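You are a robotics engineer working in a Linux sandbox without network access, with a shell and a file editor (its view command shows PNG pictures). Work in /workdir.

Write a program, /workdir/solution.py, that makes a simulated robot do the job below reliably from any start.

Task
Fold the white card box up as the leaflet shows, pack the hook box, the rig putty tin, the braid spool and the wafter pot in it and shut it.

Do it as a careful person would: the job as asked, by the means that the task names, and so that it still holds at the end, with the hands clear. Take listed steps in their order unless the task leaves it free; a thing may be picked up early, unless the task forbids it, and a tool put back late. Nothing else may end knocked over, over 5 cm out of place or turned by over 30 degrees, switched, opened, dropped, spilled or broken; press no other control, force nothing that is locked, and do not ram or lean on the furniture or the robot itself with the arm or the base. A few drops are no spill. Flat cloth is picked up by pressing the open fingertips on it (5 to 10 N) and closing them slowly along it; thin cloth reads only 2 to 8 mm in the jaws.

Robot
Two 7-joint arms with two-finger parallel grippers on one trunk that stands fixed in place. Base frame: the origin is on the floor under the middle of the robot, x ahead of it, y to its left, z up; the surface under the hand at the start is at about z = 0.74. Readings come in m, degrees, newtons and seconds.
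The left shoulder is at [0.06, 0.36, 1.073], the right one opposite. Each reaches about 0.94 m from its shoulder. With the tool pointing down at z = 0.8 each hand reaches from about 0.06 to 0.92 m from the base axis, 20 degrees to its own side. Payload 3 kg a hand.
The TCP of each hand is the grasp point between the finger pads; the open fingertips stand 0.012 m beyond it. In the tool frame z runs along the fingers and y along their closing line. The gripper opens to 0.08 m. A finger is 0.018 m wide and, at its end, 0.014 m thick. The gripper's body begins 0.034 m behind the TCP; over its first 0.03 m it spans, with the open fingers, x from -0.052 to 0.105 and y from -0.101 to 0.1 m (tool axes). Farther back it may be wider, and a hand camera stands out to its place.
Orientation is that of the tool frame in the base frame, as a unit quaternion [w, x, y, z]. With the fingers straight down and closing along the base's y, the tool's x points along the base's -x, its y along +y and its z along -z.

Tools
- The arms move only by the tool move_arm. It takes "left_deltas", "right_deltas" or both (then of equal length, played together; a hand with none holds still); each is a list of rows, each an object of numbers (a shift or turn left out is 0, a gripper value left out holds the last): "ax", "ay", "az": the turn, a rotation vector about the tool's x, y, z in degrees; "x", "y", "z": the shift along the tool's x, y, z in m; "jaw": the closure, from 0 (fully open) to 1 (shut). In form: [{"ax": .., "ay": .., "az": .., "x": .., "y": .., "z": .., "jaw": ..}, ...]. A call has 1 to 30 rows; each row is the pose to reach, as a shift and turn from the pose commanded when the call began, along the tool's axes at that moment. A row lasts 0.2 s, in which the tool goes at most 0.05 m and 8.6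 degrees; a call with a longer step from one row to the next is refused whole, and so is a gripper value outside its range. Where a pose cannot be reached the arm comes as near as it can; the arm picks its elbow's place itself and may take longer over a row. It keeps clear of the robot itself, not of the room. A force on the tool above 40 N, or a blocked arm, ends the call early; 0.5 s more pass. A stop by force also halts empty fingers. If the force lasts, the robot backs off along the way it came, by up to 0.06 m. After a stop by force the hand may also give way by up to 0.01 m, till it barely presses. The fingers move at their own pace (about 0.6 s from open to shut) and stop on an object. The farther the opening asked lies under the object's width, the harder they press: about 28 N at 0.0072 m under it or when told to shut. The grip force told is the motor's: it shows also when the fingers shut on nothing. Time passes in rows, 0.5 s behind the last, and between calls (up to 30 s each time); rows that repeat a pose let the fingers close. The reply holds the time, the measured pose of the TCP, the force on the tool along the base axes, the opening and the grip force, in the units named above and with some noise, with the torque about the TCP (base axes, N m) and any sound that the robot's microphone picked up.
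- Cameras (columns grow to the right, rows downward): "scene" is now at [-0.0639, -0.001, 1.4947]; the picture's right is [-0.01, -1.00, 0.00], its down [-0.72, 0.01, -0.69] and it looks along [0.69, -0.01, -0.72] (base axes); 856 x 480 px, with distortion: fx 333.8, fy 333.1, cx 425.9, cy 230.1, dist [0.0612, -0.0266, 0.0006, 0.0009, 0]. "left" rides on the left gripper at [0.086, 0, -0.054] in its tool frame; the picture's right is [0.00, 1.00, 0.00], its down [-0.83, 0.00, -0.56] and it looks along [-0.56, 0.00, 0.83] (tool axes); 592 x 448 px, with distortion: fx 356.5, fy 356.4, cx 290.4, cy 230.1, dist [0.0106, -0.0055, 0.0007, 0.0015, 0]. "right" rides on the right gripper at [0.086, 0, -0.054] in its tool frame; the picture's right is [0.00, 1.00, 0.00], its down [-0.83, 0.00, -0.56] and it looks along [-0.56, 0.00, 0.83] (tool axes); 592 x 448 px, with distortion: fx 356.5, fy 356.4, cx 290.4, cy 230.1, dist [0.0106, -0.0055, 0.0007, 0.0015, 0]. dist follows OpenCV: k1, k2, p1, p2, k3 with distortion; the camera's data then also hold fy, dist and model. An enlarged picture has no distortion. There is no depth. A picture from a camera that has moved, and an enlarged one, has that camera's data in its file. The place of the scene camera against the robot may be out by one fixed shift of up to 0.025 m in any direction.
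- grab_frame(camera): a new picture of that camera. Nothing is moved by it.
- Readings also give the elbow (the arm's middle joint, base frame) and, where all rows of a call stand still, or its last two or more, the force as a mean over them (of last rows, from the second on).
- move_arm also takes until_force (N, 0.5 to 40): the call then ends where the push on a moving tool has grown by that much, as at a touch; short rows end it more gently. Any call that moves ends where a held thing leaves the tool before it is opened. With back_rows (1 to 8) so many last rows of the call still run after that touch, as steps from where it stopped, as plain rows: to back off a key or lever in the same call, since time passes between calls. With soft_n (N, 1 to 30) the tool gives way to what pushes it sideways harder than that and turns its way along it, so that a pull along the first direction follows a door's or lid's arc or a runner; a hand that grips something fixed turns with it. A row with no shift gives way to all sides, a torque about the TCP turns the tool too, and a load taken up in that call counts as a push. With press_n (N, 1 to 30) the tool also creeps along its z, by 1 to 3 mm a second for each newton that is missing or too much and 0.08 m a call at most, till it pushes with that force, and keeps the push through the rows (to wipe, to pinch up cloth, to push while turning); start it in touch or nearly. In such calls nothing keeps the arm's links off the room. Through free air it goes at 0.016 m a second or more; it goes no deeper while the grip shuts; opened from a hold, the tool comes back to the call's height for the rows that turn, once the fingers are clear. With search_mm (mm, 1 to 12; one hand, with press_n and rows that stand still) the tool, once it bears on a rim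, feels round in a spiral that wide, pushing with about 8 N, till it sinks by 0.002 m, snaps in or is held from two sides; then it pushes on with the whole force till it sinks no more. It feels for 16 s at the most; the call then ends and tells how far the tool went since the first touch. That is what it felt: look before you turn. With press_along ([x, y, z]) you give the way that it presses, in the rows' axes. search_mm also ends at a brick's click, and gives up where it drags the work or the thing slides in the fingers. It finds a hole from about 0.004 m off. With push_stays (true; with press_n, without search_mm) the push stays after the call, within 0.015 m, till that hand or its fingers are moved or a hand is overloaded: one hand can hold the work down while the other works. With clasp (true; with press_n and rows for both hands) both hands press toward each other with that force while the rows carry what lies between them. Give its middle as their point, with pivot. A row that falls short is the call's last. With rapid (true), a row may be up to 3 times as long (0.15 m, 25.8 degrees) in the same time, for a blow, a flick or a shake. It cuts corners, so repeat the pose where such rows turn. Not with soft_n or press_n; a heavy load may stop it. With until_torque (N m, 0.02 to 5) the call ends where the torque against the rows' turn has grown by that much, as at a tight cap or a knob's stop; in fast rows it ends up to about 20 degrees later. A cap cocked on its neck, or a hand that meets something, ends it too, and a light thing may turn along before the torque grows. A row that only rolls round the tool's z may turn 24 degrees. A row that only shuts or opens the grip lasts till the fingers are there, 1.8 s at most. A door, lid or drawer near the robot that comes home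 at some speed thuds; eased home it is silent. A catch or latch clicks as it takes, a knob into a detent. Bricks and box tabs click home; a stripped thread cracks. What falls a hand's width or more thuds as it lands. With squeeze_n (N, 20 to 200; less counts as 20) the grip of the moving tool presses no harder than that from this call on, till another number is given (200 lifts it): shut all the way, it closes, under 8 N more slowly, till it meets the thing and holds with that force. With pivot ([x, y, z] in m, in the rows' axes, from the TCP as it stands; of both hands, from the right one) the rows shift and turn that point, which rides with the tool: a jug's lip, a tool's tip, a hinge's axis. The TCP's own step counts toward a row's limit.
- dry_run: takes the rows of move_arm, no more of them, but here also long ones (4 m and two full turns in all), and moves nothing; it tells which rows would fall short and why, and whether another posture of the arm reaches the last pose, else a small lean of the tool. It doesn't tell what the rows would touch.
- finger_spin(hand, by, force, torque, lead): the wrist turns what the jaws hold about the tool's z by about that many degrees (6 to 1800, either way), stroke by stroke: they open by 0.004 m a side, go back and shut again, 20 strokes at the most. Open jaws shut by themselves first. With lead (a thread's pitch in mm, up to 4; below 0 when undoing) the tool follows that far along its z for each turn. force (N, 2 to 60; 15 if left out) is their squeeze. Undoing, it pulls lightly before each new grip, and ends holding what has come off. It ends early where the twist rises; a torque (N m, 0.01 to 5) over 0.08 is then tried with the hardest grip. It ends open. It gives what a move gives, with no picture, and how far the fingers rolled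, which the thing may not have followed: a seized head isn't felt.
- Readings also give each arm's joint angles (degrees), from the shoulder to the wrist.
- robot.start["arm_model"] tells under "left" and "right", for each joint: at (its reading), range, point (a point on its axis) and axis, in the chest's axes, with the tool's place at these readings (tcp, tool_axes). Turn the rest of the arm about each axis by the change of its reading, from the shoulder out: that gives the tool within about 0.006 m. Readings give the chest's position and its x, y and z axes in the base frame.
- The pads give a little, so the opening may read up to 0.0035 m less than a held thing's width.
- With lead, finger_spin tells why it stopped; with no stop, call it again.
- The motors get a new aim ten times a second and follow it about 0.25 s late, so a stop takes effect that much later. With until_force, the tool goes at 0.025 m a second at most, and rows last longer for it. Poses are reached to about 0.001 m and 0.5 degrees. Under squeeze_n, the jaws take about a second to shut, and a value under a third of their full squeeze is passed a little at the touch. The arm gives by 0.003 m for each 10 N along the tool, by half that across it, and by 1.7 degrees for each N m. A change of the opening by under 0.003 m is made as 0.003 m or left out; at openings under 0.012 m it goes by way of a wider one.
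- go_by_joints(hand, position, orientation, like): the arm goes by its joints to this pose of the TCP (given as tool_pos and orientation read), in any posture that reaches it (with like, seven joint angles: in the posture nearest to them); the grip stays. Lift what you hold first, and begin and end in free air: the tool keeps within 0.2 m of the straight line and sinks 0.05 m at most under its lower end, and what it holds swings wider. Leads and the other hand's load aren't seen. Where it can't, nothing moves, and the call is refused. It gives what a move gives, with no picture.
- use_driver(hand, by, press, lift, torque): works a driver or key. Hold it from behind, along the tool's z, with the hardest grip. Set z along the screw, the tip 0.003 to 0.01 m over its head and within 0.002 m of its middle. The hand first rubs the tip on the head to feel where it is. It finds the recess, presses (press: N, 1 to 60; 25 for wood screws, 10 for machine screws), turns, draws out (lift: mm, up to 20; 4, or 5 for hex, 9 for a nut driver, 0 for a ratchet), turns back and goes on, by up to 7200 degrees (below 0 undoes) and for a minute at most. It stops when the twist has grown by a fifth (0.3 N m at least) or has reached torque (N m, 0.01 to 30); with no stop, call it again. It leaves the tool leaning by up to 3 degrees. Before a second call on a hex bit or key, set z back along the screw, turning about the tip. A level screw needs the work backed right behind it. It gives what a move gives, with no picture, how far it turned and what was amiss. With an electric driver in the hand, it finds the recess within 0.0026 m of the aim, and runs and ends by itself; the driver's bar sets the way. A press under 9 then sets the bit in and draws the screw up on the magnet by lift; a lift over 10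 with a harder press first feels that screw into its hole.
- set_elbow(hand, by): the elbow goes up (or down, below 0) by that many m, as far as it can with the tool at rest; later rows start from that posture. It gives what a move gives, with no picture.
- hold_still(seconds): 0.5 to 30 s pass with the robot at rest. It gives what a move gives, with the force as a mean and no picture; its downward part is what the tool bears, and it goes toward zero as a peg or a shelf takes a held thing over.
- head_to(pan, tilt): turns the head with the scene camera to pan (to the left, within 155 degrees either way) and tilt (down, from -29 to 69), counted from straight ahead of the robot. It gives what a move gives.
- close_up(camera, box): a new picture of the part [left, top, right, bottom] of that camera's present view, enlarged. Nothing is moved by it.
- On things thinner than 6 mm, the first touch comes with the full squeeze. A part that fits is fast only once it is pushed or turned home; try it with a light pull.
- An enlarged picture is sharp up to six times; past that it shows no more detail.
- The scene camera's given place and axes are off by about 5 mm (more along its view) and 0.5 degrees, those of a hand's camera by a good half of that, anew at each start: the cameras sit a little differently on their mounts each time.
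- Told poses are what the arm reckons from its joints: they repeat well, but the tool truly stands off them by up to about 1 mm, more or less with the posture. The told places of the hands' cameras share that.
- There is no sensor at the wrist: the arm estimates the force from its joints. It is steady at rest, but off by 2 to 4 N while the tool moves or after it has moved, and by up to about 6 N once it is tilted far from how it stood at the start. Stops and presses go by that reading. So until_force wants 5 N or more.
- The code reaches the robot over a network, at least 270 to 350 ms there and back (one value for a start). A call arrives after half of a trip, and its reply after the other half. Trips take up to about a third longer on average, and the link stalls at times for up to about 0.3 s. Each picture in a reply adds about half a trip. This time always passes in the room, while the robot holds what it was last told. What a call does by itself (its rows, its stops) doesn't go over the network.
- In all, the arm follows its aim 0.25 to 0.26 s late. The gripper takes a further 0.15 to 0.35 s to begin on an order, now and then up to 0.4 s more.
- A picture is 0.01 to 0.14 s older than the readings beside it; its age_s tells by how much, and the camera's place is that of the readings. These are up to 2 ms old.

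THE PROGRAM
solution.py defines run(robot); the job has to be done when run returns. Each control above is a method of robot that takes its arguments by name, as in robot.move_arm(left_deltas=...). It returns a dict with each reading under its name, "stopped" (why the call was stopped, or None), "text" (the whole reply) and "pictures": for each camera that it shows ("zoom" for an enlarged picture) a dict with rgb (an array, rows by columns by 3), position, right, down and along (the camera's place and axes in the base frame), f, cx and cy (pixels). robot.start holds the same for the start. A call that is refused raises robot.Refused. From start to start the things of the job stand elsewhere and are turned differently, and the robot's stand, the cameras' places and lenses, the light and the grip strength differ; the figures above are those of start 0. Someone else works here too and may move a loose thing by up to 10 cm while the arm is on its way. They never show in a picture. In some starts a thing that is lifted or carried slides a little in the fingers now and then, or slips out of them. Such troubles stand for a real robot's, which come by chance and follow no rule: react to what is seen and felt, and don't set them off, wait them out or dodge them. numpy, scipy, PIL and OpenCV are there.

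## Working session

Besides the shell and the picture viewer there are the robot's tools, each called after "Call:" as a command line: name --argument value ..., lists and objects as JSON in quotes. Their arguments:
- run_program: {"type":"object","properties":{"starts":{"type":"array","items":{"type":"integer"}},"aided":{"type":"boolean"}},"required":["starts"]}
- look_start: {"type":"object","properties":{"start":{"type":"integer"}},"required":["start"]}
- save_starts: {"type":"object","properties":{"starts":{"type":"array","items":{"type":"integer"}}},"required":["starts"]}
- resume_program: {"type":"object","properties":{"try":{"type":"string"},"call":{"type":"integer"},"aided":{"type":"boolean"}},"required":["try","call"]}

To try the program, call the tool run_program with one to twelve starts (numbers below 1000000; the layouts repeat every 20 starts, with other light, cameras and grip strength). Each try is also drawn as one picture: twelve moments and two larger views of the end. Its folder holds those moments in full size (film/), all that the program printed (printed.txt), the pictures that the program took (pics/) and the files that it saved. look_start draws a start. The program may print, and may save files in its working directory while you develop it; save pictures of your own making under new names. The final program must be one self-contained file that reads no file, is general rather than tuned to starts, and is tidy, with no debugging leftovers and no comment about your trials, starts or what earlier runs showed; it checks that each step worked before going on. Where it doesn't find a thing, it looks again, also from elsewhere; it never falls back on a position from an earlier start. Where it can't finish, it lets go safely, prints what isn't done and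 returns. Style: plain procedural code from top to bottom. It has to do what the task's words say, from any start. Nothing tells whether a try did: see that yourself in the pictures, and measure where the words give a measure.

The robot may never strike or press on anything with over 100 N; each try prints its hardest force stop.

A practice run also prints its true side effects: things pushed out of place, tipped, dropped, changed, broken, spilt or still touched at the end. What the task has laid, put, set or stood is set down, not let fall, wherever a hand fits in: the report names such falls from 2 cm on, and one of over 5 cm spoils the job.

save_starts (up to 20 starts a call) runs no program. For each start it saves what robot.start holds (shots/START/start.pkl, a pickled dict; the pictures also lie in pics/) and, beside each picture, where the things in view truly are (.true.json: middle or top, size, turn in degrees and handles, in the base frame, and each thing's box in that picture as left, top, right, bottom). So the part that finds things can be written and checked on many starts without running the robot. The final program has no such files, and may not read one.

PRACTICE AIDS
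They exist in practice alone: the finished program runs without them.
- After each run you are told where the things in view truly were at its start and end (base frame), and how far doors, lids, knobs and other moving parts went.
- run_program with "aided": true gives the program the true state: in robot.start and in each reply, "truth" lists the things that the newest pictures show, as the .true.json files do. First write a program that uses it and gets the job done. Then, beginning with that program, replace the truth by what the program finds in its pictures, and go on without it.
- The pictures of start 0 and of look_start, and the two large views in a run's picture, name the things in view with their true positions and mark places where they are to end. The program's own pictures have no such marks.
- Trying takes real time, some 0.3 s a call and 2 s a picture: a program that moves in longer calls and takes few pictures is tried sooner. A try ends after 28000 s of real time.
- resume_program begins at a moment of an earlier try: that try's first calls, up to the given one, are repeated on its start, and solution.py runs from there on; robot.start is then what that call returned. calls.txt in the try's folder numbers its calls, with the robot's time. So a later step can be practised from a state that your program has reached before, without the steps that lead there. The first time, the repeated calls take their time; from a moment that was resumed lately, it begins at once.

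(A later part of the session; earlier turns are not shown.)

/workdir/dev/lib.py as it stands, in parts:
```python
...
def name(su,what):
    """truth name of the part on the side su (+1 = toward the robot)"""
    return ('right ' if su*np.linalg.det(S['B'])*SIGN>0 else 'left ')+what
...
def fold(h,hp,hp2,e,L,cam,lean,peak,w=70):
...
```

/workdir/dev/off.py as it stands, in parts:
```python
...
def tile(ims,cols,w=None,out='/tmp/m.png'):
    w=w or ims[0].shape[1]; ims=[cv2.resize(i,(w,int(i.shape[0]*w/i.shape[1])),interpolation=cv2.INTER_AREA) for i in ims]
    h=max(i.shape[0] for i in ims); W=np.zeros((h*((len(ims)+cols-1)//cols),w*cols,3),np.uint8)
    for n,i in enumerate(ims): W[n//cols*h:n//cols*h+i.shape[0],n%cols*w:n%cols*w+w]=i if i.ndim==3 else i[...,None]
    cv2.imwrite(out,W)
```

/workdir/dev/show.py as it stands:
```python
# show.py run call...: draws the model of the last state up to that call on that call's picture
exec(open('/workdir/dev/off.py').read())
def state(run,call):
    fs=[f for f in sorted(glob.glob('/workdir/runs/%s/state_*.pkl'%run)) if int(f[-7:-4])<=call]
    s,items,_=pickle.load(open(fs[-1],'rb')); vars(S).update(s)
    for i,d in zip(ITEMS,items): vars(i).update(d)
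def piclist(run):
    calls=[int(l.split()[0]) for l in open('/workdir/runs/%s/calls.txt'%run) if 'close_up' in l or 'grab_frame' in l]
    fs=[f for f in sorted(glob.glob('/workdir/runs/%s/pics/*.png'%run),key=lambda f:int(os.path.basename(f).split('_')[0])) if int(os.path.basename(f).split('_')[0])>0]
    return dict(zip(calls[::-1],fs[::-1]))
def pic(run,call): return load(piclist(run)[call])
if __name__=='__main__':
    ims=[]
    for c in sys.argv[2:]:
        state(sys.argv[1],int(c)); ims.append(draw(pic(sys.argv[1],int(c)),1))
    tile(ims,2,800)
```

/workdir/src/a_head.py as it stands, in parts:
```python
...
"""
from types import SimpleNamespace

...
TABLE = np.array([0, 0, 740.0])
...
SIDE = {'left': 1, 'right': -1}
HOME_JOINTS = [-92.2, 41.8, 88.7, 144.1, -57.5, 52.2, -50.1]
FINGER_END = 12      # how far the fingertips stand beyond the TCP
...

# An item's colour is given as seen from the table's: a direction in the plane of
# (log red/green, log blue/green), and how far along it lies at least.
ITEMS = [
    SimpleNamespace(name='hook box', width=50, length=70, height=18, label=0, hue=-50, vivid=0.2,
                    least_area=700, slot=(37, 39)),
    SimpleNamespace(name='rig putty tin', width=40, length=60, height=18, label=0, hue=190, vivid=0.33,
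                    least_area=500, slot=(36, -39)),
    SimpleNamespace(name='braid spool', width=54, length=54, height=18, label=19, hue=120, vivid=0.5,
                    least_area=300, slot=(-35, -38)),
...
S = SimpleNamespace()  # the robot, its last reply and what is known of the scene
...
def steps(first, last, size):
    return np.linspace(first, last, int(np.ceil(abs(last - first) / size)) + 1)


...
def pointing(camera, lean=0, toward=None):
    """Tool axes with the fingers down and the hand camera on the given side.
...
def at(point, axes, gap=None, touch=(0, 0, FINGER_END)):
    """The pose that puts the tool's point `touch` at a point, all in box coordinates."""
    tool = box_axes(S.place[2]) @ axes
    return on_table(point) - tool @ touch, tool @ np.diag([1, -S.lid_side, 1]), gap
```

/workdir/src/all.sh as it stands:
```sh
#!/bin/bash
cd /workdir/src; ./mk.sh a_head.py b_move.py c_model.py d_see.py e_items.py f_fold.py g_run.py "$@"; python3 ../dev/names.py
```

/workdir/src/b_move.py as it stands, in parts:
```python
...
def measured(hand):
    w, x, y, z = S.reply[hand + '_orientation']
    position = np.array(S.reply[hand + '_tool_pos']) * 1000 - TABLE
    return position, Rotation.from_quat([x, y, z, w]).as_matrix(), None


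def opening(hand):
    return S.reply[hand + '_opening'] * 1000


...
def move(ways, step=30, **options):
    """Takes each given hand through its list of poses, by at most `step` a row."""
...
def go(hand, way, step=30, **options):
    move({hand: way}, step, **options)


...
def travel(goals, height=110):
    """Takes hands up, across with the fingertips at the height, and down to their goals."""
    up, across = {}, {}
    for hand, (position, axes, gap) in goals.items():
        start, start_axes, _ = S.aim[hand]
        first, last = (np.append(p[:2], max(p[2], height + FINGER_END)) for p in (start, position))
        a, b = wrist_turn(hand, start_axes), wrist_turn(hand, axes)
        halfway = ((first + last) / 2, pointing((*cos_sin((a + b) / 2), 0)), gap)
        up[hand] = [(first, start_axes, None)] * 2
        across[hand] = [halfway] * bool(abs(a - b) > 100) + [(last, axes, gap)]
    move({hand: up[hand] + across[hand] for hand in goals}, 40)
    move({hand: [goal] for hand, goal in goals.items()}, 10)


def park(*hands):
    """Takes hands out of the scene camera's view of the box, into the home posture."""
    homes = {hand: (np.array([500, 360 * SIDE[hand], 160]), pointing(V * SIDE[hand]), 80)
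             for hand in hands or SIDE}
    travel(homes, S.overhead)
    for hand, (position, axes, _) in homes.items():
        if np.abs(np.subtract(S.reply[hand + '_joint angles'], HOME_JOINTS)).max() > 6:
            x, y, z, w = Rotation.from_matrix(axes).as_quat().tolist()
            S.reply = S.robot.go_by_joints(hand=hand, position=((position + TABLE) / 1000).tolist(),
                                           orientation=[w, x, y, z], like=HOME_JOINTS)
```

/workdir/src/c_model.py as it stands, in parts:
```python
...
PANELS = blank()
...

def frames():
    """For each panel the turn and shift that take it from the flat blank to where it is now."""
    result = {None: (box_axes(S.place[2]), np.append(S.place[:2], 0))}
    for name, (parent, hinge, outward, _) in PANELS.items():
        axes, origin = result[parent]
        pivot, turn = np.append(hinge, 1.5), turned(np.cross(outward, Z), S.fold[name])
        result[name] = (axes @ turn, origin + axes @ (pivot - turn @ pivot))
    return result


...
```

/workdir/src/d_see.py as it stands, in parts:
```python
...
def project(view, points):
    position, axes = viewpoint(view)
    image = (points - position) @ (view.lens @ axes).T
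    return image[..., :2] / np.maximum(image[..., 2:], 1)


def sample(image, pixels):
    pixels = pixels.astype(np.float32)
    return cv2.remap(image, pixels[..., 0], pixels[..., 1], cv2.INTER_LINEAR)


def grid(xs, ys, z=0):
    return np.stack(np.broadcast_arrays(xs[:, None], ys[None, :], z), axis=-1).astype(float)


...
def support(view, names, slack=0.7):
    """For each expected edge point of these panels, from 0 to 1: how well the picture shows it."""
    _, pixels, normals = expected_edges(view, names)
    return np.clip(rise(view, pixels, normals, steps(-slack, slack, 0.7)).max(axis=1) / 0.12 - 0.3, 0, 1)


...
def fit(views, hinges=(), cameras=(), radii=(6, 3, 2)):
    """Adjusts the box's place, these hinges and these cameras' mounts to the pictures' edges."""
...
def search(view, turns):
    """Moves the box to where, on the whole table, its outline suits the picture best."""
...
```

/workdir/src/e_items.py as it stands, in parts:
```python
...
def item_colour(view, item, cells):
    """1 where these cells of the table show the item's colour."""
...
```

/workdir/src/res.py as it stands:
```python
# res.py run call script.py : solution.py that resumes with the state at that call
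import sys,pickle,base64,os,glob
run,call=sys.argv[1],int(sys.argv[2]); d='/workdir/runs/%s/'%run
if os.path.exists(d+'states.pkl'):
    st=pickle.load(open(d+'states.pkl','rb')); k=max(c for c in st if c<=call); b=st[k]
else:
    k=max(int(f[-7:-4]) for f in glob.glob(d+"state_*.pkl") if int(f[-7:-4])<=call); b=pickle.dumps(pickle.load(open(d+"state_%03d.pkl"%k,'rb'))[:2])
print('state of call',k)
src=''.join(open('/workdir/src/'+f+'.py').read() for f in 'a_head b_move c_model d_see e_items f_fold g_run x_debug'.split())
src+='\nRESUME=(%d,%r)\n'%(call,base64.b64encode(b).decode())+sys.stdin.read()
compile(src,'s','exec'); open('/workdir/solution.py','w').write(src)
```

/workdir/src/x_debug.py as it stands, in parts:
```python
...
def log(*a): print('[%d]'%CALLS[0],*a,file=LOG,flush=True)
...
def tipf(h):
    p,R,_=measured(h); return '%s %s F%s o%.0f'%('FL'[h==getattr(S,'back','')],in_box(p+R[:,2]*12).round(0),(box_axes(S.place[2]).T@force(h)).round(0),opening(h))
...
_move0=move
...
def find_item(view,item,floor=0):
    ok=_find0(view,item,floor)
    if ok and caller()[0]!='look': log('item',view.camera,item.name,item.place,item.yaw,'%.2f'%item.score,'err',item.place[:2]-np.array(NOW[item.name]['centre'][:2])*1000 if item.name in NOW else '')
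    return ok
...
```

Call:
resume_program --try "064_start0" --call 203 --aided true

```text
start 0: the program ran to its end; ended at 514 s after 15 calls; force stops 2, the hardest at 41 N; side effects: dp box inner is still touched; dp box lid is still touched; picture: runs/067_start0/film.png
truly, at the start (base frame, m): white card box middle [0.614, 0.031, 0.741], turned 167.0 degrees; hook box middle [0.766, -0.426, 0.749], turned 150.0 degrees; white card box inside top [0.614, 0.029, 0.743], turned 167.0 degrees; rig putty tin middle [0.815, -0.316, 0.749], turned 7.0 degrees; braid spool middle [0.492, 0.287, 0.749], turned -140.0 degrees; wafter pot middle [0.818, 0.241, 0.753], turned 23.0 degrees; white card box right front ear middle [0.521, 0.173, 0.741], turned to -0.0 degrees (shut 90.0, open 0.0); white card box right side middle [0.494, 0.059, 0.741], turned to 0.0 degrees (shut 90.0, open 0.0); white card box wall top middle [0.648, 0.175, 0.741], turned to -0.0 degrees (shut 90.0, open 0.0); white card box front wall middle [0.641, 0.146, 0.741], turned to -0.0 degrees (shut 90.0, open 0.0); white card box inner wall middle [0.655, 0.204, 0.741], turned to -0.0 degrees (shut 90.0, open 0.0); white card box left lid wing middle [0.67, -0.223, 0.741], turned to 0.0 degrees (shut 90.0, open 0.0); white card box lid middle [0.561, -0.194, 0.741], turned to 0.0 degrees (shut 90.0, open 0.0); white card box lid flap middle [0.536, -0.3, 0.741], turned to 0.0 degrees (shut 90.0, open 0.0); white card box left back ear middle [0.707, -0.112, 0.741], turned to 0.0 degrees (shut 90.0, open 0.0); white card box back wall middle [0.587, -0.084, 0.741], turned to -0.0 degrees (shut 90.0, open 0.0)
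truly, at the end (base frame, m): white card box middle [0.466, -0.009, 0.742], turned 180.0 degrees; hook box middle [0.766, -0.426, 0.749], turned 150.0 degrees; white card box inside top [0.466, -0.01, 0.744], turned 180.0 degrees; rig putty tin middle [0.815, -0.316, 0.749], turned 7.0 degrees; braid spool middle [0.526, 0.322, 0.749], turned -140.0 degrees; wafter pot middle [0.818, 0.241, 0.753], turned 23.0 degrees; white card box front wall middle [0.467, 0.083, 0.77], turned to 89.4 degrees (shut 90.0, open 0.0); white card box inner wall middle [0.467, 0.073, 0.773], turned to 104.3 degrees (shut 90.0, open 0.0); white card box wall top middle [0.467, 0.08, 0.797], turned to 67.5 degrees (shut 90.0, open 0.0); white card box lid middle [0.465, -0.24, 0.741], turned to 0.4 degrees (shut 90.0, open 0.0); white card box right front ear middle [0.399, 0.08, 0.77], turned to 89.6 degrees (shut 90.0, open 0.0); white card box left front ear middle [0.535, 0.079, 0.77], turned to 89.6 degrees (shut 90.0, open 0.0); white card box back wall middle [0.465, -0.127, 0.742], turned to -0.0 degrees (shut 90.0, open 0.0); white card box right lid wing middle [0.352, -0.243, 0.742], turned to 0.1 degrees (shut 90.0, open 0.0); white card box left lid wing middle [0.577, -0.244, 0.742], turned to 0.1 degrees (shut 90.0, open 0.0); white card box right side middle [0.369, -0.008, 0.769], turned to 88.4 degrees (shut 90.0, open 0.0)
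truly, parts that move: white card box right front ear turns from 90 (shut) to 0 (open) degrees: -0 at the start, -48.4 to 146.4 on the way, 89.6 at the end; white card box right side turns from 90 (shut) to 0 (open) degrees: 0 at the start, 0 to 151.9 on the way, 88.4 at the end; white card box wall top turns from 90 (shut) to 0 (open) degrees: -0 at the start, -0.1 to 74.9 on the way, 67.5 at the end; white card box front wall turns from 90 (shut) to 0 (open) degrees: -0 at the start, -1.2 to 91.7 on the way, 89.4 at the end; white card box inner wall turns from 90 (shut) to 0 (open) degrees: -0 at the start, -0 to 118.1 on the way, 104.3 at the end; white card box left lid wing turns from 90 (shut) to 0 (open) degrees: 0 at the start, 0 to 0.1 on the way, 0.1 at the end; white card box lid turns from 90 (shut) to 0 (open) degrees: 0 at the start, 0 to 0.8 on the way, 0.4 at the end; white card box lid flap turns from 90 (shut) to 0 (open) degrees: 0 at the start, 0 to 0 on the way, 0 at the end
```

```bash
cd /workdir/runs; cat $(ls -d */ | tail -1)log.txt | cut -c1-170
```

```text
[205]   astride<main F [ -0. -87.  22.] F[-1.  5.  4.] o16 L [ -0. 199.   3.] F[-6.  0. 24.] o80  fron=89 top=61 inne=108 s+=88 fe+=90 fe-=90
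[206]   astride<main F [ -0. -89.  20.] F[-1.  1.  3.] o9 L [  0. 199.   3.] F[-6.  0. 24.] o80  inne=118 be+=86
[207]   astride<main F [ -0. -89.  20.] F[ 5. -1. 15.] o9 L [  0. 199.   3.] F[-6.  0. 24.] o80  
[208]   astride<main F [ -0. -89.  20.] F[ 7. -6. 34.] o9 L [  0. 199.   3.] F[-7.  0. 24.] o80  
[209] TEXT stopped in row 2 (left hand): the force on the tool passed its limit at 41 N (the readings are from after the 
[209]   astride<main F [ -1. -89.  19.] F[1. 0. 0.] o9 L [ -0. 200.   3.] F[-3.  2.  2.] o80  
[210]   astride<main F [ -0. -86.  11.] F[ 5. -1. 23.] o16 L [ -0. 199.   3.] F[-2.  1.  3.] o80  top=72 inne=99
[211]   astride<main F [  0. -87.  14.] F[ 0.  3. -1.] o16 L [ -1. 199.   3.] F[-1.  1.  3.] o80  top=66 inne=105
[212]   astride<main F [ -0. -87.  11.] F[ 3. -2. 24.] o17 L [ -1. 199.   3.] F[-2.  0.  2.] o80  top=75 inne=96
[213]   astride<main F [  0. -87.  15.] F[ 0.  3. -1.] o16 L [ -1. 199.   3.] F[-1.  1.  3.] o80  top=68 inne=103
[214]   astride<main F [ -0. -89.  14.] F[ 1. -2.  1.] o9 L [ -1. 200.   3.] F[-1.  2.  4.] o80  inne=110
[215]   astride<main F [ -0. -89.  12.] F[ 3. -4.  9.] o9 L [ -1. 200.   3.] F[-2.  3.  4.] o80  
[216]   astride<main F [ -0. -89.  12.] F[ 5. -8. 28.] o9 L [ -1. 200.   3.] F[-2.  3.  3.] o80  
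[217]   astride<main F [ -0. -88.  12.] F[1. 2. 2.] o16 L [ -1. 200.   3.] F[-1.  2.  3.] o80  inne=107
[218]   astride<main F [  0. -87.  14.] F[ 0.  3. -0.] o17 L [ -1. 199.   3.] F[-1.  0.  3.] o80  inne=104
[218] END cpu 0
```

```bash
cd /workdir/runs; grep -l "click" */printed.txt */log.txt 2>/dev/null; for f in $(grep -l "click" */printed.txt); do echo == $f; grep -B9 -A3 click $f | cut -c1-220; done | head -90
```

```text
039_start0/printed.txt
064_start0/log.txt
== 039_start0/printed.txt
0.6
(2, 16) t=367 F:[ -0.7 -87.6  11.5] [ 5.5  0.7 22.8] o14 L:[ -0.2 199.9   3. ] [-4.2  0.8 17.3] o80 fw=90 iw=105 ls=88 rfe=90 rs=88 wt=70
0.9
(2, 0) t=368 F:[ -1.  -88.8  11.3] [ 6.8 -2.1 26.2] o9 L:[ -0.1 199.9   3. ] [-4.4  0.9 17.1] o80 fw=90 iw=109 ls=88 rfe=90 rs=88 wt=71
28.2
(2, 0) t=370 F:[ -1.  -88.8  11.3] [ 6.6 -2.  26.2] o9 L:[ -0.1 199.9   3. ] [-4.   1.  17.2] o80 fw=90 iw=109 ls=88 rfe=90 rs=88 wt=71
27.7
(-1, 0) t=371 F:[ -1.  -88.8  11.3] [ 8.4 -3.2 31.2] o9 L:[ -0.1 199.9   3. ] [-4.6  0.8 17.1] o80 fw=90 iw=109 ls=88 rfe=90 rs=88 wt=71
27.7
TEXT heard: click, click
(2, 16) t=374 F:[ -0.9 -87.7   9.9] [ 4.4  0.7 20.5] o16 L:[ -0.1 199.9   3. ] [-3.9  0.8 17.2] o80 fw=90 iw=96 ls=89 rfe=90 rs=89 wt=83
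0.0
(14, 16) t=376 F:[  0.2 -90.3  13.5] [-0.   0.3 -0.7] o16 L:[ -0.1 199.9   2.9] [-3.1  0.9 17.9] o80 fw=90 iw=96 ls=89 rfe=90 rs=89 wt=83
```

```bash
cd /workdir/src; python3 res.py 067_start0 216 <<'E'
def main():
    axes=pointing(U); S.clicks=0
    def astride(v,z,gap):
        try: go(S.front,[at((0,v,z),axes,gap)]*3,3)
        except Trouble: pass
        log(S.reply['text'][:150].replace('\n',' / '))
    for seq in ([(0,16),(14,16)],[(2,16),(15,16),(15,0),(8,0),(0,0),(2,16),(14,16)]):
        for z,gap in seq: astride(-88,z,gap)
        if S.clicks: break
E
```

```text
state of call 216
```

Call:
resume_program --try "067_start0" --call 216 --aided true

```text
start 0: the program ran to its end; ended at 528 s after 10 calls; force stops 1, the hardest at 41 N; side effects: dp box front is still touched; dp box inner is still touched; dp box lid is still touched; picture: runs/068_start0/film.png
truly, at the start (base frame, m): white card box middle [0.614, 0.031, 0.741], turned 167.0 degrees; hook box middle [0.766, -0.426, 0.749], turned 150.0 degrees; white card box inside top [0.614, 0.029, 0.743], turned 167.0 degrees; rig putty tin middle [0.815, -0.316, 0.749], turned 7.0 degrees; braid spool middle [0.492, 0.287, 0.749], turned -140.0 degrees; wafter pot middle [0.818, 0.241, 0.753], turned 23.0 degrees; white card box right front ear middle [0.521, 0.173, 0.741], turned to -0.0 degrees (shut 90.0, open 0.0); white card box right side middle [0.494, 0.059, 0.741], turned to 0.0 degrees (shut 90.0, open 0.0); white card box wall top middle [0.648, 0.175, 0.741], turned to -0.0 degrees (shut 90.0, open 0.0); white card box front wall middle [0.641, 0.146, 0.741], turned to -0.0 degrees (shut 90.0, open 0.0); white card box inner wall middle [0.655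, 0.204, 0.741], turned to -0.0 degrees (shut 90.0, open 0.0); white card box left lid wing middle [0.67, -0.223, 0.741], turned to 0.0 degrees (shut 90.0, open 0.0); white card box lid middle [0.561, -0.194, 0.741], turned to 0.0 degrees (shut 90.0, open 0.0); white card box lid flap middle [0.536, -0.3, 0.741], turned to 0.0 degrees (shut 90.0, open 0.0); white card box left back ear middle [0.707, -0.112, 0.741], turned to 0.0 degrees (shut 90.0, open 0.0); white card box back wall middle [0.587, -0.084, 0.741], turned to -0.0 degrees (shut 90.0, open 0.0)
truly, at the end (base frame, m): white card box middle [0.467, -0.009, 0.742], turned 179.0 degrees; hook box middle [0.766, -0.426, 0.749], turned 150.0 degrees; white card box inside top [0.467, -0.01, 0.743], turned 179.0 degrees; rig putty tin middle [0.815, -0.316, 0.749], turned 7.0 degrees; braid spool middle [0.526, 0.322, 0.749], turned -140.0 degrees; wafter pot middle [0.818, 0.241, 0.753], turned 23.0 degrees; white card box front wall middle [0.468, 0.083, 0.769], turned to 89.6 degrees (shut 90.0, open 0.0); white card box inner wall middle [0.468, 0.074, 0.772], turned to 108.4 degrees (shut 90.0, open 0.0); white card box wall top middle [0.468, 0.08, 0.797], turned to 64.5 degrees (shut 90.0, open 0.0); white card box lid middle [0.464, -0.24, 0.741], turned to 0.2 degrees (shut 90.0, open 0.0); white card box back wall middle [0.465, -0.127, 0.742], turned to -0.0 degrees (shut 90.0, open 0.0); white card box right lid wing middle [0.351, -0.242, 0.742], turned to 0.1 degrees (shut 90.0, open 0.0); white card box left lid wing middle [0.577, -0.245, 0.742], turned to 0.1 degrees (shut 90.0, open 0.0); white card box right side middle [0.369, -0.008, 0.769], turned to 88.3 degrees (shut 90.0, open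 0.0); white card box right back ear middle [0.398, -0.099, 0.769], turned to 85.3 degrees (shut 90.0, open 0.0); white card box left back ear middle [0.534, -0.1, 0.769], turned to 84.9 degrees (shut 90.0, open 0.0)
truly, parts that move: white card box right front ear turns from 90 (shut) to 0 (open) degrees: -0 at the start, -0 to -0 on the way, -0 at the end; white card box right side turns from 90 (shut) to 0 (open) degrees: 0 at the start, 0 to 88.5 on the way, 88.3 at the end; white card box wall top turns from 90 (shut) to 0 (open) degrees: -0 at the start, -0 to 74.9 on the way, 64.5 at the end; white card box front wall turns from 90 (shut) to 0 (open) degrees: -0 at the start, -0 to 90.5 on the way, 89.6 at the end; white card box inner wall turns from 90 (shut) to 0 (open) degrees: -0 at the start, -0 to 118.1 on the way, 108.4 at the end; white card box left lid wing turns from 90 (shut) to 0 (open) degrees: 0 at the start, 0 to 0.1 on the way, 0.1 at the end; white card box lid turns from 90 (shut) to 0 (open) degrees: 0 at the start, 0 to 0.9 on the way, 0.2 at the end; white card box lid flap turns from 90 (shut) to 0 (open) degrees: 0 at the start, 0 to 0 on the way, 0 at the end
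```

```bash
cd /workdir/runs; cat $(ls -d */ | tail -1)log.txt | cut -c1-170
```

```text
[218]   astride<main F [ -1. -88.  12.] F[ 6. -8. 32.] o16 L [ -1. 200.   3.] F[-2.  3.  2.] o80  fron=90 top=69 inne=110 s+=88 be+=86 be-=85
[218] time: 511.0 / left_tool_pos: [0.4661, 0.0779, 0.7637] / left_orientation: [0.005, 0.004, 1.0, -0.005] / left_wrist_force: [-6.4, 8.3, 32.4] / left_mean force:
[219]   astride<main F [  0. -87.  14.] F[-1.  1. -0.] o16 L [ -1. 199.   3.] F[-1.  1.  3.] o80  top=63 inne=108 s-=88
[219] time: 513.7 / left_tool_pos: [0.4654, 0.0772, 0.7656] / left_orientation: [0.002, 0.004, 1.0, -0.001] / left_wrist_force: [0.7, -1.5, -0.3] / left_mean force:
[220]   astride<main F [ -0. -87.  11.] F[ 5. -2. 26.] o17 L [ -1. 199.   3.] F[-2.  0.  2.] o80  fron=89 top=75 inne=96
[220] time: 515.7 / left_tool_pos: [0.4657, 0.0768, 0.7631] / left_orientation: [0.004, 0.004, 1.0, 0.0] / left_wrist_force: [-5.2, 2.1, 26.3] / left_mean force: [-
[221] TEXT stopped in row 6 (left hand): the held thing left the tool; the commanded pose is now the measured one
[221]   astride<main F [  0. -87.  15.] F[-1.  2. -1.] o16 L [ -0. 199.   3.] F[-1.  2.  0.] o80  top=69 inne=103
[221] time: 518.0 / left_tool_pos: [0.4653, 0.0773, 0.7666] / left_orientation: [0.002, 0.004, 1.0, -0.001] / left_wrist_force: [0.5, -1.7, -1.0] / left_ft_torque: 
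[222]   astride<main F [  0. -88.  15.] F[-0.  1. -0.] o9 L [ -1. 199.   3.] F[-1.  1. -0.] o80  top=70 inne=110
[222] time: 519.9 / left_tool_pos: [0.4652, 0.0776, 0.7666] / left_orientation: [0.002, 0.005, 1.0, 0.001] / left_wrist_force: [0.0, -1.5, -0.1] / left_mean force: 
[223]   astride<main F [ -0. -88.  12.] F[ 2. -1.  9.] o9 L [ -1. 199.   3.] F[-1.  1. -1.] o80  
[223] time: 521.7 / left_tool_pos: [0.4658, 0.0775, 0.764] / left_orientation: [0.003, 0.005, 1.0, 0.0] / left_wrist_force: [-1.6, 0.8, 8.9] / left_mean force: [-2.
[224]   astride<main F [ -0. -87.  12.] F[ 7. -6. 31.] o9 L [ -0. 199.   4.] F[-2.  1. -1.] o80  
[224] time: 523.5 / left_tool_pos: [0.4658, 0.0773, 0.7639] / left_orientation: [0.003, 0.005, 1.0, 0.0] / left_wrist_force: [-7.2, 5.8, 30.7] / left_mean force: [-
[225]   astride<main F [ -0. -86.  12.] F[ 7. -4. 26.] o16 L [ -0. 199.   4.] F[-1.  1. -0.] o80  fron=90
[225] time: 525.0 / left_tool_pos: [0.4657, 0.0763, 0.7638] / left_orientation: [0.004, 0.006, 1.0, -0.004] / left_wrist_force: [-7.1, 4.0, 26.3] / left_mean force:
[226]   astride<main F [ -0. -88.  14.] F[ 0.  0. -1.] o14 L [ -1. 199.   3.] F[-1.  1. -0.] o80  top=64 inne=108
[226] time: 528.0 / left_tool_pos: [0.4661, 0.0776, 0.7664] / left_orientation: [0.0, 0.005, 1.0, -0.001] / left_wrist_force: [-0.5, -0.2, -1.1] / left_mean force: 
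[226] END cpu 0
```

```bash
cd /workdir/src; python3 res.py 064_start0 203 <<'E'
def main():
    S.aim={h:measured(h) for h in SIDE}; axes=pointing(U); S.clicks=0
    def astride(v,z,gap):
        try: _move0({S.front:[at((0,v,z),axes,gap)]*3},3)
        except Trouble: pass
        a=[NOW[n]['now'] if n in NOW else np.nan for n in('front wall','wall top','inner wall')]
        f,t,i=np.radians(a); hv=-91.5-53*np.cos(f)-6.9*np.cos(f+t); hz=1.5+53*np.sin(f)+6.9*np.sin(f+t)
        log((v,z,gap),tipf(S.front),'%.1f'%opening(S.front),'grip',S.reply[S.front+'_gripper_force'],a,'tab %.2f %.2f'%(hv-55.1*np.cos(f+t+i),hz+55.1*np.sin(f+t+i)))
    for gap in (12,11,10.3,9.6,9,8):
        for z,g in [(17,16),(17,gap),(2,gap)]: astride(-88,z,g)
        if S.clicks: break
    astride(-88,17,16)
E
```

```text
state of call 188
```

Call:
resume_program --try "064_start0" --call 203 --aided true

```text
start 0: the program ran to its end; ended at 514 s after 14 calls; force stops 0; side effects: dp box lid is still touched; picture: runs/069_start0/film.png
truly, at the start (base frame, m): white card box middle [0.614, 0.031, 0.741], turned 167.0 degrees; hook box middle [0.766, -0.426, 0.749], turned 150.0 degrees; white card box inside top [0.614, 0.029, 0.743], turned 167.0 degrees; rig putty tin middle [0.815, -0.316, 0.749], turned 7.0 degrees; braid spool middle [0.492, 0.287, 0.749], turned -140.0 degrees; wafter pot middle [0.818, 0.241, 0.753], turned 23.0 degrees; white card box right front ear middle [0.521, 0.173, 0.741], turned to -0.0 degrees (shut 90.0, open 0.0); white card box right side middle [0.494, 0.059, 0.741], turned to 0.0 degrees (shut 90.0, open 0.0); white card box wall top middle [0.648, 0.175, 0.741], turned to -0.0 degrees (shut 90.0, open 0.0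); white card box front wall middle [0.641, 0.146, 0.741], turned to -0.0 degrees (shut 90.0, open 0.0); white card box inner wall middle [0.655, 0.204, 0.741], turned to -0.0 degrees (shut 90.0, open 0.0); white card box left lid wing middle [0.67, -0.223, 0.741], turned to 0.0 degrees (shut 90.0, open 0.0); white card box lid middle [0.561, -0.194, 0.741], turned to 0.0 degrees (shut 90.0, open 0.0); white card box lid flap middle [0.536, -0.3, 0.741], turned to 0.0 degrees (shut 90.0, open 0.0); white card box left back ear middle [0.707, -0.112, 0.741], turned to 0.0 degrees (shut 90.0, open 0.0); white card box back wall middle [0.587, -0.084, 0.741], turned to -0.0 degrees (shut 90.0, open 0.0)
truly, at the end (base frame, m): white card box middle [0.466, -0.009, 0.742], turned 179.0 degrees; hook box middle [0.766, -0.426, 0.749], turned 150.0 degrees; white card box inside top [0.466, -0.011, 0.743], turned 179.0 degrees; rig putty tin middle [0.815, -0.316, 0.749], turned 7.0 degrees; braid spool middle [0.526, 0.322, 0.749], turned -140.0 degrees; wafter pot middle [0.818, 0.241, 0.753], turned 23.0 degrees; white card box inner wall middle [0.466, 0.075, 0.77], turned to 98.5 degrees (shut 90.0, open 0.0); white card box front wall middle [0.466, 0.082, 0.768], turned to 89.5 degrees (shut 90.0, open 0.0); white card box wall top middle [0.466, 0.079, 0.795], turned to 80.6 degrees (shut 90.0, open 0.0); white card box lid middle [0.463, -0.241, 0.741], turned to 0.0 degrees (shut 90.0, open 0.0); white card box back wall middle [0.464, -0.128, 0.741], turned to -0.0 degrees (shut 90.0, open 0.0); white card box right lid wing middle [0.35, -0.243, 0.742], turned to 0.1 degrees (shut 90.0, open 0.0); white card box left lid wing middle [0.576, -0.245, 0.742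], turned to 0.1 degrees (shut 90.0, open 0.0); white card box right back ear middle [0.397, -0.099, 0.769], turned to 85.6 degrees (shut 90.0, open 0.0); white card box left back ear middle [0.532, -0.101, 0.769], turned to 85.2 degrees (shut 90.0, open 0.0); white card box left side middle [0.563, -0.01, 0.768], turned to 88.8 degrees (shut 90.0, open 0.0)
truly, parts that move: white card box right front ear turns from 90 (shut) to 0 (open) degrees: -0 at the start, -0 to -0 on the way, -0 at the end; white card box right side turns from 90 (shut) to 0 (open) degrees: 0 at the start, 0 to 88.8 on the way, 88.8 at the end; white card box wall top turns from 90 (shut) to 0 (open) degrees: -0 at the start, -0 to 80.6 on the way, 80.6 at the end; white card box front wall turns from 90 (shut) to 0 (open) degrees: -0 at the start, -0 to 90.2 on the way, 89.5 at the end; white card box inner wall turns from 90 (shut) to 0 (open) degrees: -0 at the start, -0 to 115.6 on the way, 98.5 at the end; white card box left lid wing turns from 90 (shut) to 0 (open) degrees: 0 at the start, 0 to 0.1 on the way, 0.1 at the end; white card box lid turns from 90 (shut) to 0 (open) degrees: 0 at the start, 0 to 0.9 on the way, 0 at the end; white card box lid flap turns from 90 (shut) to 0 (open) degrees: 0 at the start, 0 to 0 on the way, 0 at the end
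```

```bash
cd /workdir/runs; cat $(ls -d */ | tail -1)log.txt | cut -c1-170
```

```text
[205] (-88, 17, 16) F [ -0. -87.  18.] F[-0.  4.  3.] o16 16.4 grip 1.3 [89.5, 61.0, 109.1] tab -76.01 3.70
[206] (-88, 17, 12) F [ -0. -88.  17.] F[3. 2. 0.] o11 10.9 grip 2.0 [90.2, 61.3, 115.6] tab -82.46 2.76
[207] (-88, 2, 12) F [ -2. -88.  12.] F[ 4. -3. 27.] o12 11.6 grip 4.0 [89.9, 69.7, 107.5] tab -82.34 1.88
[208] (-88, 17, 16) F [ -0. -88.  17.] F[-0.  3. -1.] o16 15.9 grip 0.7 [89.7, 66.5, 108.1] tab -79.99 2.46
[209] (-88, 17, 11) F [ -0. -88.  17.] F[-1.  3. -1.] o11 11.4 grip 1.2 [89.9, 66.2, 111.0] tab -82.50 2.27
[210] (-88, 2, 11) F [ -1. -88.  12.] F[ 5. -2. 27.] o12 11.7 grip 2.1 [89.8, 69.7, 107.2] tab -82.05 1.91
[211] (-88, 17, 16) F [ -0. -88.  17.] F[-1.  3. -1.] o16 16.1 grip 0.9 [89.6, 67.4, 107.1] tab -79.85 2.39
[212] (-88, 17, 10.3) F [ -0. -88.  17.] F[-1.  2. -0.] o11 10.7 grip 1.3 [89.9, 67.1, 110.8] tab -83.13 2.14
[213] (-88, 2, 10.3) F [ -1. -88.  12.] F[ 6. -5. 28.] o11 11.0 grip 2.5 [89.9, 69.6, 108.2] tab -82.92 1.86
[214] (-88, 17, 16) F [ -0. -88.  16.] F[-0.  3. -0.] o16 16.5 grip 1.1 [89.6, 67.2, 106.9] tab -79.48 2.45
[215] (-88, 17, 9.6) F [ -0. -88.  17.] F[0. 1. 0.] o10 10.0 grip 3.2 [90.0, 67.0, 111.9] tab -84.09 2.11
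[216] TEXT heard: click, click
[216] (-88, 2, 9.6) F [ -0. -89.  10.] F[ 6. -4. 26.] o11 10.8 grip 5.2 [89.7, 80.6, 98.5] tab -83.82 0.57
[217] (-88, 17, 16) F [ -1. -89.  17.] F[ 0.  1. -0.] o16 15.8 grip 0.1 [89.5, 80.6, 98.5] tab -83.82 0.60
[217] END cpu 0
```

```bash
cd /workdir; cat > /tmp/t.py <<'E'
exec(open('/workdir/dev/show.py').read().split("if __name__")[0].replace("fs=[f for f in sorted(glob.glob('/workdir/runs/%s/state_","fs=[f for f in sorted(glob.glob('/workdir/runs/%s/state_"))
state('064_start0',356); ims=[]
for c in (356,390,378,393):
    v=pic('064_start0',c); it=ITEMS[0]
    cells=grid(steps(330,540,1),steps(-110,100,1),21); col=item_colour(v,it,cells); px=project(v,cells)
    hue=sample(v.hue,px)-S.wood[v.camera]; print(c,find_item(v,it,3),col.sum(),hue[108,100],hue[95,85],np.median(hue[col>0],axis=0),hue[160,150])
    ims+=[sample(np.ascontiguousarray(v.rgb[:,:,::-1]),px),(col*255).astype(np.uint8)]
tile(ims,4,300)
E
python3 /tmp/t.py
```

```text
356 False 1100.0 [ 0.3  -0.08] [ 0.3  -0.03] [ 0.32 -0.1 ] [-0.15  0.2 ]
390 False 792.0 [0.   0.14] [ 0.27 -0.01] [ 0.32 -0.1 ] [-0.14  0.2 ]
378 True 2394.0 [ 0.4  -0.31] [ 0.5  -1.29] [ 0.41 -0.38] [-0.15  0.23]
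393 True 2406.0 [ 0.26 -0.26] [ 0.5  -1.34] [ 0.43 -0.54] [-0.15  0.22]
```

View /tmp/m.png

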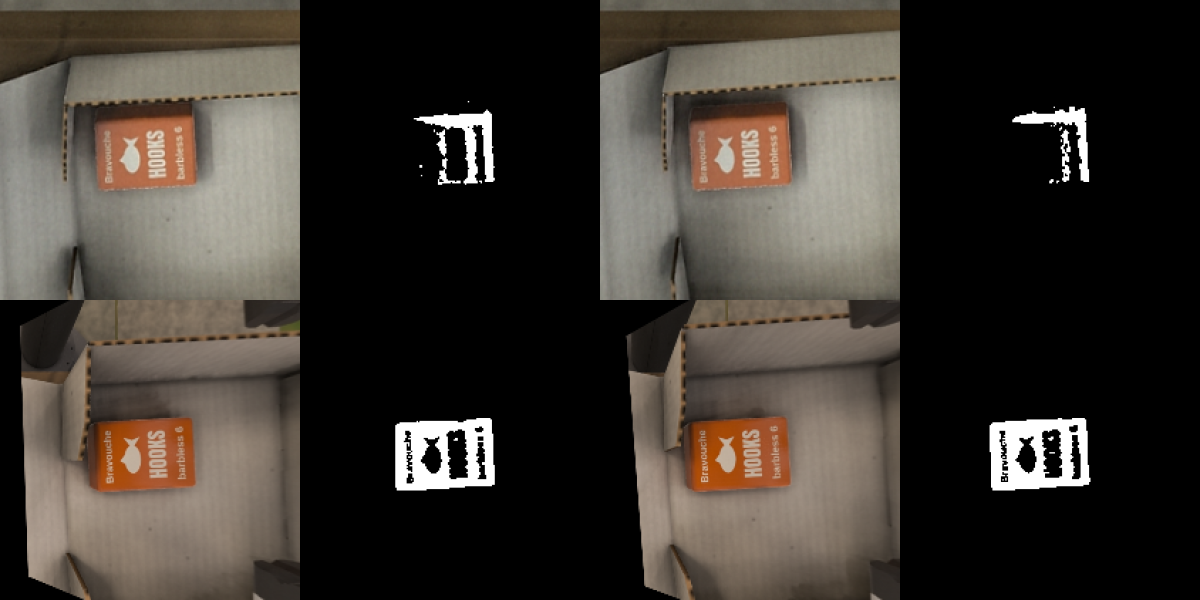

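```bash
cd /workdir/src; python3 - <<'E'
import re
def sub(f,a,b,n=1):
    s=open(f).read(); assert s.count(a)>=1,(f,a); open(f,'w').write(s.replace(a,b) if n==0 else s.replace(a,b,n))
def body(f,name,new):
    s=open(f).read(); m=re.search(r'^def %s\(.*?(?=^\S|\Z)'%name.replace('(','\\('),s.replace('def '+name+'(','def '+name+'(',1),re.S|re.M) 
    i=s.index('def '+name+'('); m=re.search(r'\n\n\n(?=\S)',s[i:]); j=i+m.start() if m else len(s.rstrip())
    open(f,'w').write(s[:i]+new.strip('\n')+s[j:])
open('ed.py','w').write('''import re
def sub(f,a,b,n=1):
    s=open(f).read(); assert s.count(a)>=1,(f,a); open(f,'w').write(s.replace(a,b) if n==0 else s.replace(a,b,n))
def body(f,name,new):
    s=open(f).read(); i=s.index('def '+name+'('); m=re.search(r'\\n\\n\\n(?=\\S)',s[i:]); j=i+m.start() if m else len(s.rstrip())
    open(f,'w').write(s[:i]+new.strip('\\n')+s[j:] if new.strip() else s[:i]+s[j+3:])
''')
# head
sub('a_head.py','''# An item's colour is given as seen from the table's: a direction in the plane of
# (log red/green, log blue/green), and how far along it lies at least.''','''# An item's colour is given as seen from the table's: a range of directions in the
# plane of (log red/green, log blue/green), and how far off it lies at least.''')
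sub('a_head.py',"hue=-50, vivid=0.2,","hues=(-85, 25), vivid=0.18,")
sub('a_head.py',"hue=190,","hues=(153, 227),"); sub('a_head.py',"hue=120,","hues=(83, 150),"); sub('a_head.py',"hue=40,","hues=(12, 77),")
# park
body('b_move.py','park','''
def park(*hands):
    """Takes hands out of the scene camera's view of the box, into the home posture."""
    homes = {hand: (np.array([500, 360 * SIDE[hand], S.overhead + FINGER_END]), pointing(V * SIDE[hand]), 80)
             for hand in hands or SIDE}
    travel(homes, S.overhead)
    for hand, (position, axes, _) in homes.items():
        if np.abs(np.subtract(S.reply[hand + '_joint angles'], HOME_JOINTS)).max() > 6:
            x, y, z, w = Rotation.from_matrix(axes).as_quat().tolist()
            S.reply = S.robot.go_by_joints(hand=hand, position=((position + TABLE) / 1000).tolist(),
                                           orientation=[w, x, y, z], like=HOME_JOINTS)
''')
sub('b_move.py',"""    move({hand: up[hand] + across[hand] for hand in goals}, 40)
    move({hand: [goal] for hand, goal in goals.items()}, 10)
""","""    move({hand: up[hand] + across[hand] for hand in goals}, 40)
    if any(goal[0][2] < S.aim[hand][0][2] for hand, goal in goals.items()):
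        move({hand: [goal] for hand, goal in goals.items()}, 10)
""")
# model
sub('c_model.py','''def frames():''','''def with_offspring(name):
    return [name] + [panel for child in PANELS if PANELS[child][0] == name for panel in with_offspring(child)]


def frames():''')
body('d_see.py','scan','''
def scan(view, ranges, step=2):
    """Sets these hinges to the angles in their ranges at which the panels beyond them suit the picture best."""
    def score(angles):
        S.fold.update(zip(ranges, angles))
        return (support(view, names, step / 3) - 0.35).sum()

    names = with_offspring(next(iter(ranges)))
    S.fold.update(zip(ranges, max(product(*(steps(*span, step) for span in ranges.values())), key=score)))
''')
sub('a_head.py',"from types import","from itertools import product\nfrom types import")
E
cat > /tmp/t.py <<'E'
exec(open('/workdir/dev/show.py').read().split("if __name__")[0])
for c,h,rg in ((188,'front',(0,95)),(229,('side',1),(70,110)),(329,'back',(0,90)),(292,'flap',(0,110)),(88,('side',1),(0,125)),(105,('side',-1),(0,125))):
    state('064_start0',c); v=pic('064_start0',c)
    if c==188: S.fold.update({'front':46,'top':8}); fit([v])
    if c in(88,105): S.fold['front ear',h[1]]=S.fold['back ear',h[1]]=0
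    t=time.time(); scan(v,{h:rg}); print(c,h,S.fold[h],time.time()-t)
state('064_start0',329); v=pic('064_start0',329); t=time.time(); scan(v,{'back':(20,92),'lid':(-4,96)},4); print(S.fold['back'],S.fold['lid'],time.time()-t)
E
python3 /tmp/t.py
```

```text
188 front 43.54166666666667 0.13149023056030273
229 ('side', 1) 90.0 0.048422813415527344
329 back 28.0 0.13866066932678223
292 flap 60.0 0.1066436767578125
88 ('side', 1) 89.28571428571429 0.1402909755706787
105 ('side', -1) 85.31746031746032 0.13791322708129883
28.0 0.0 1.4697043895721436
```

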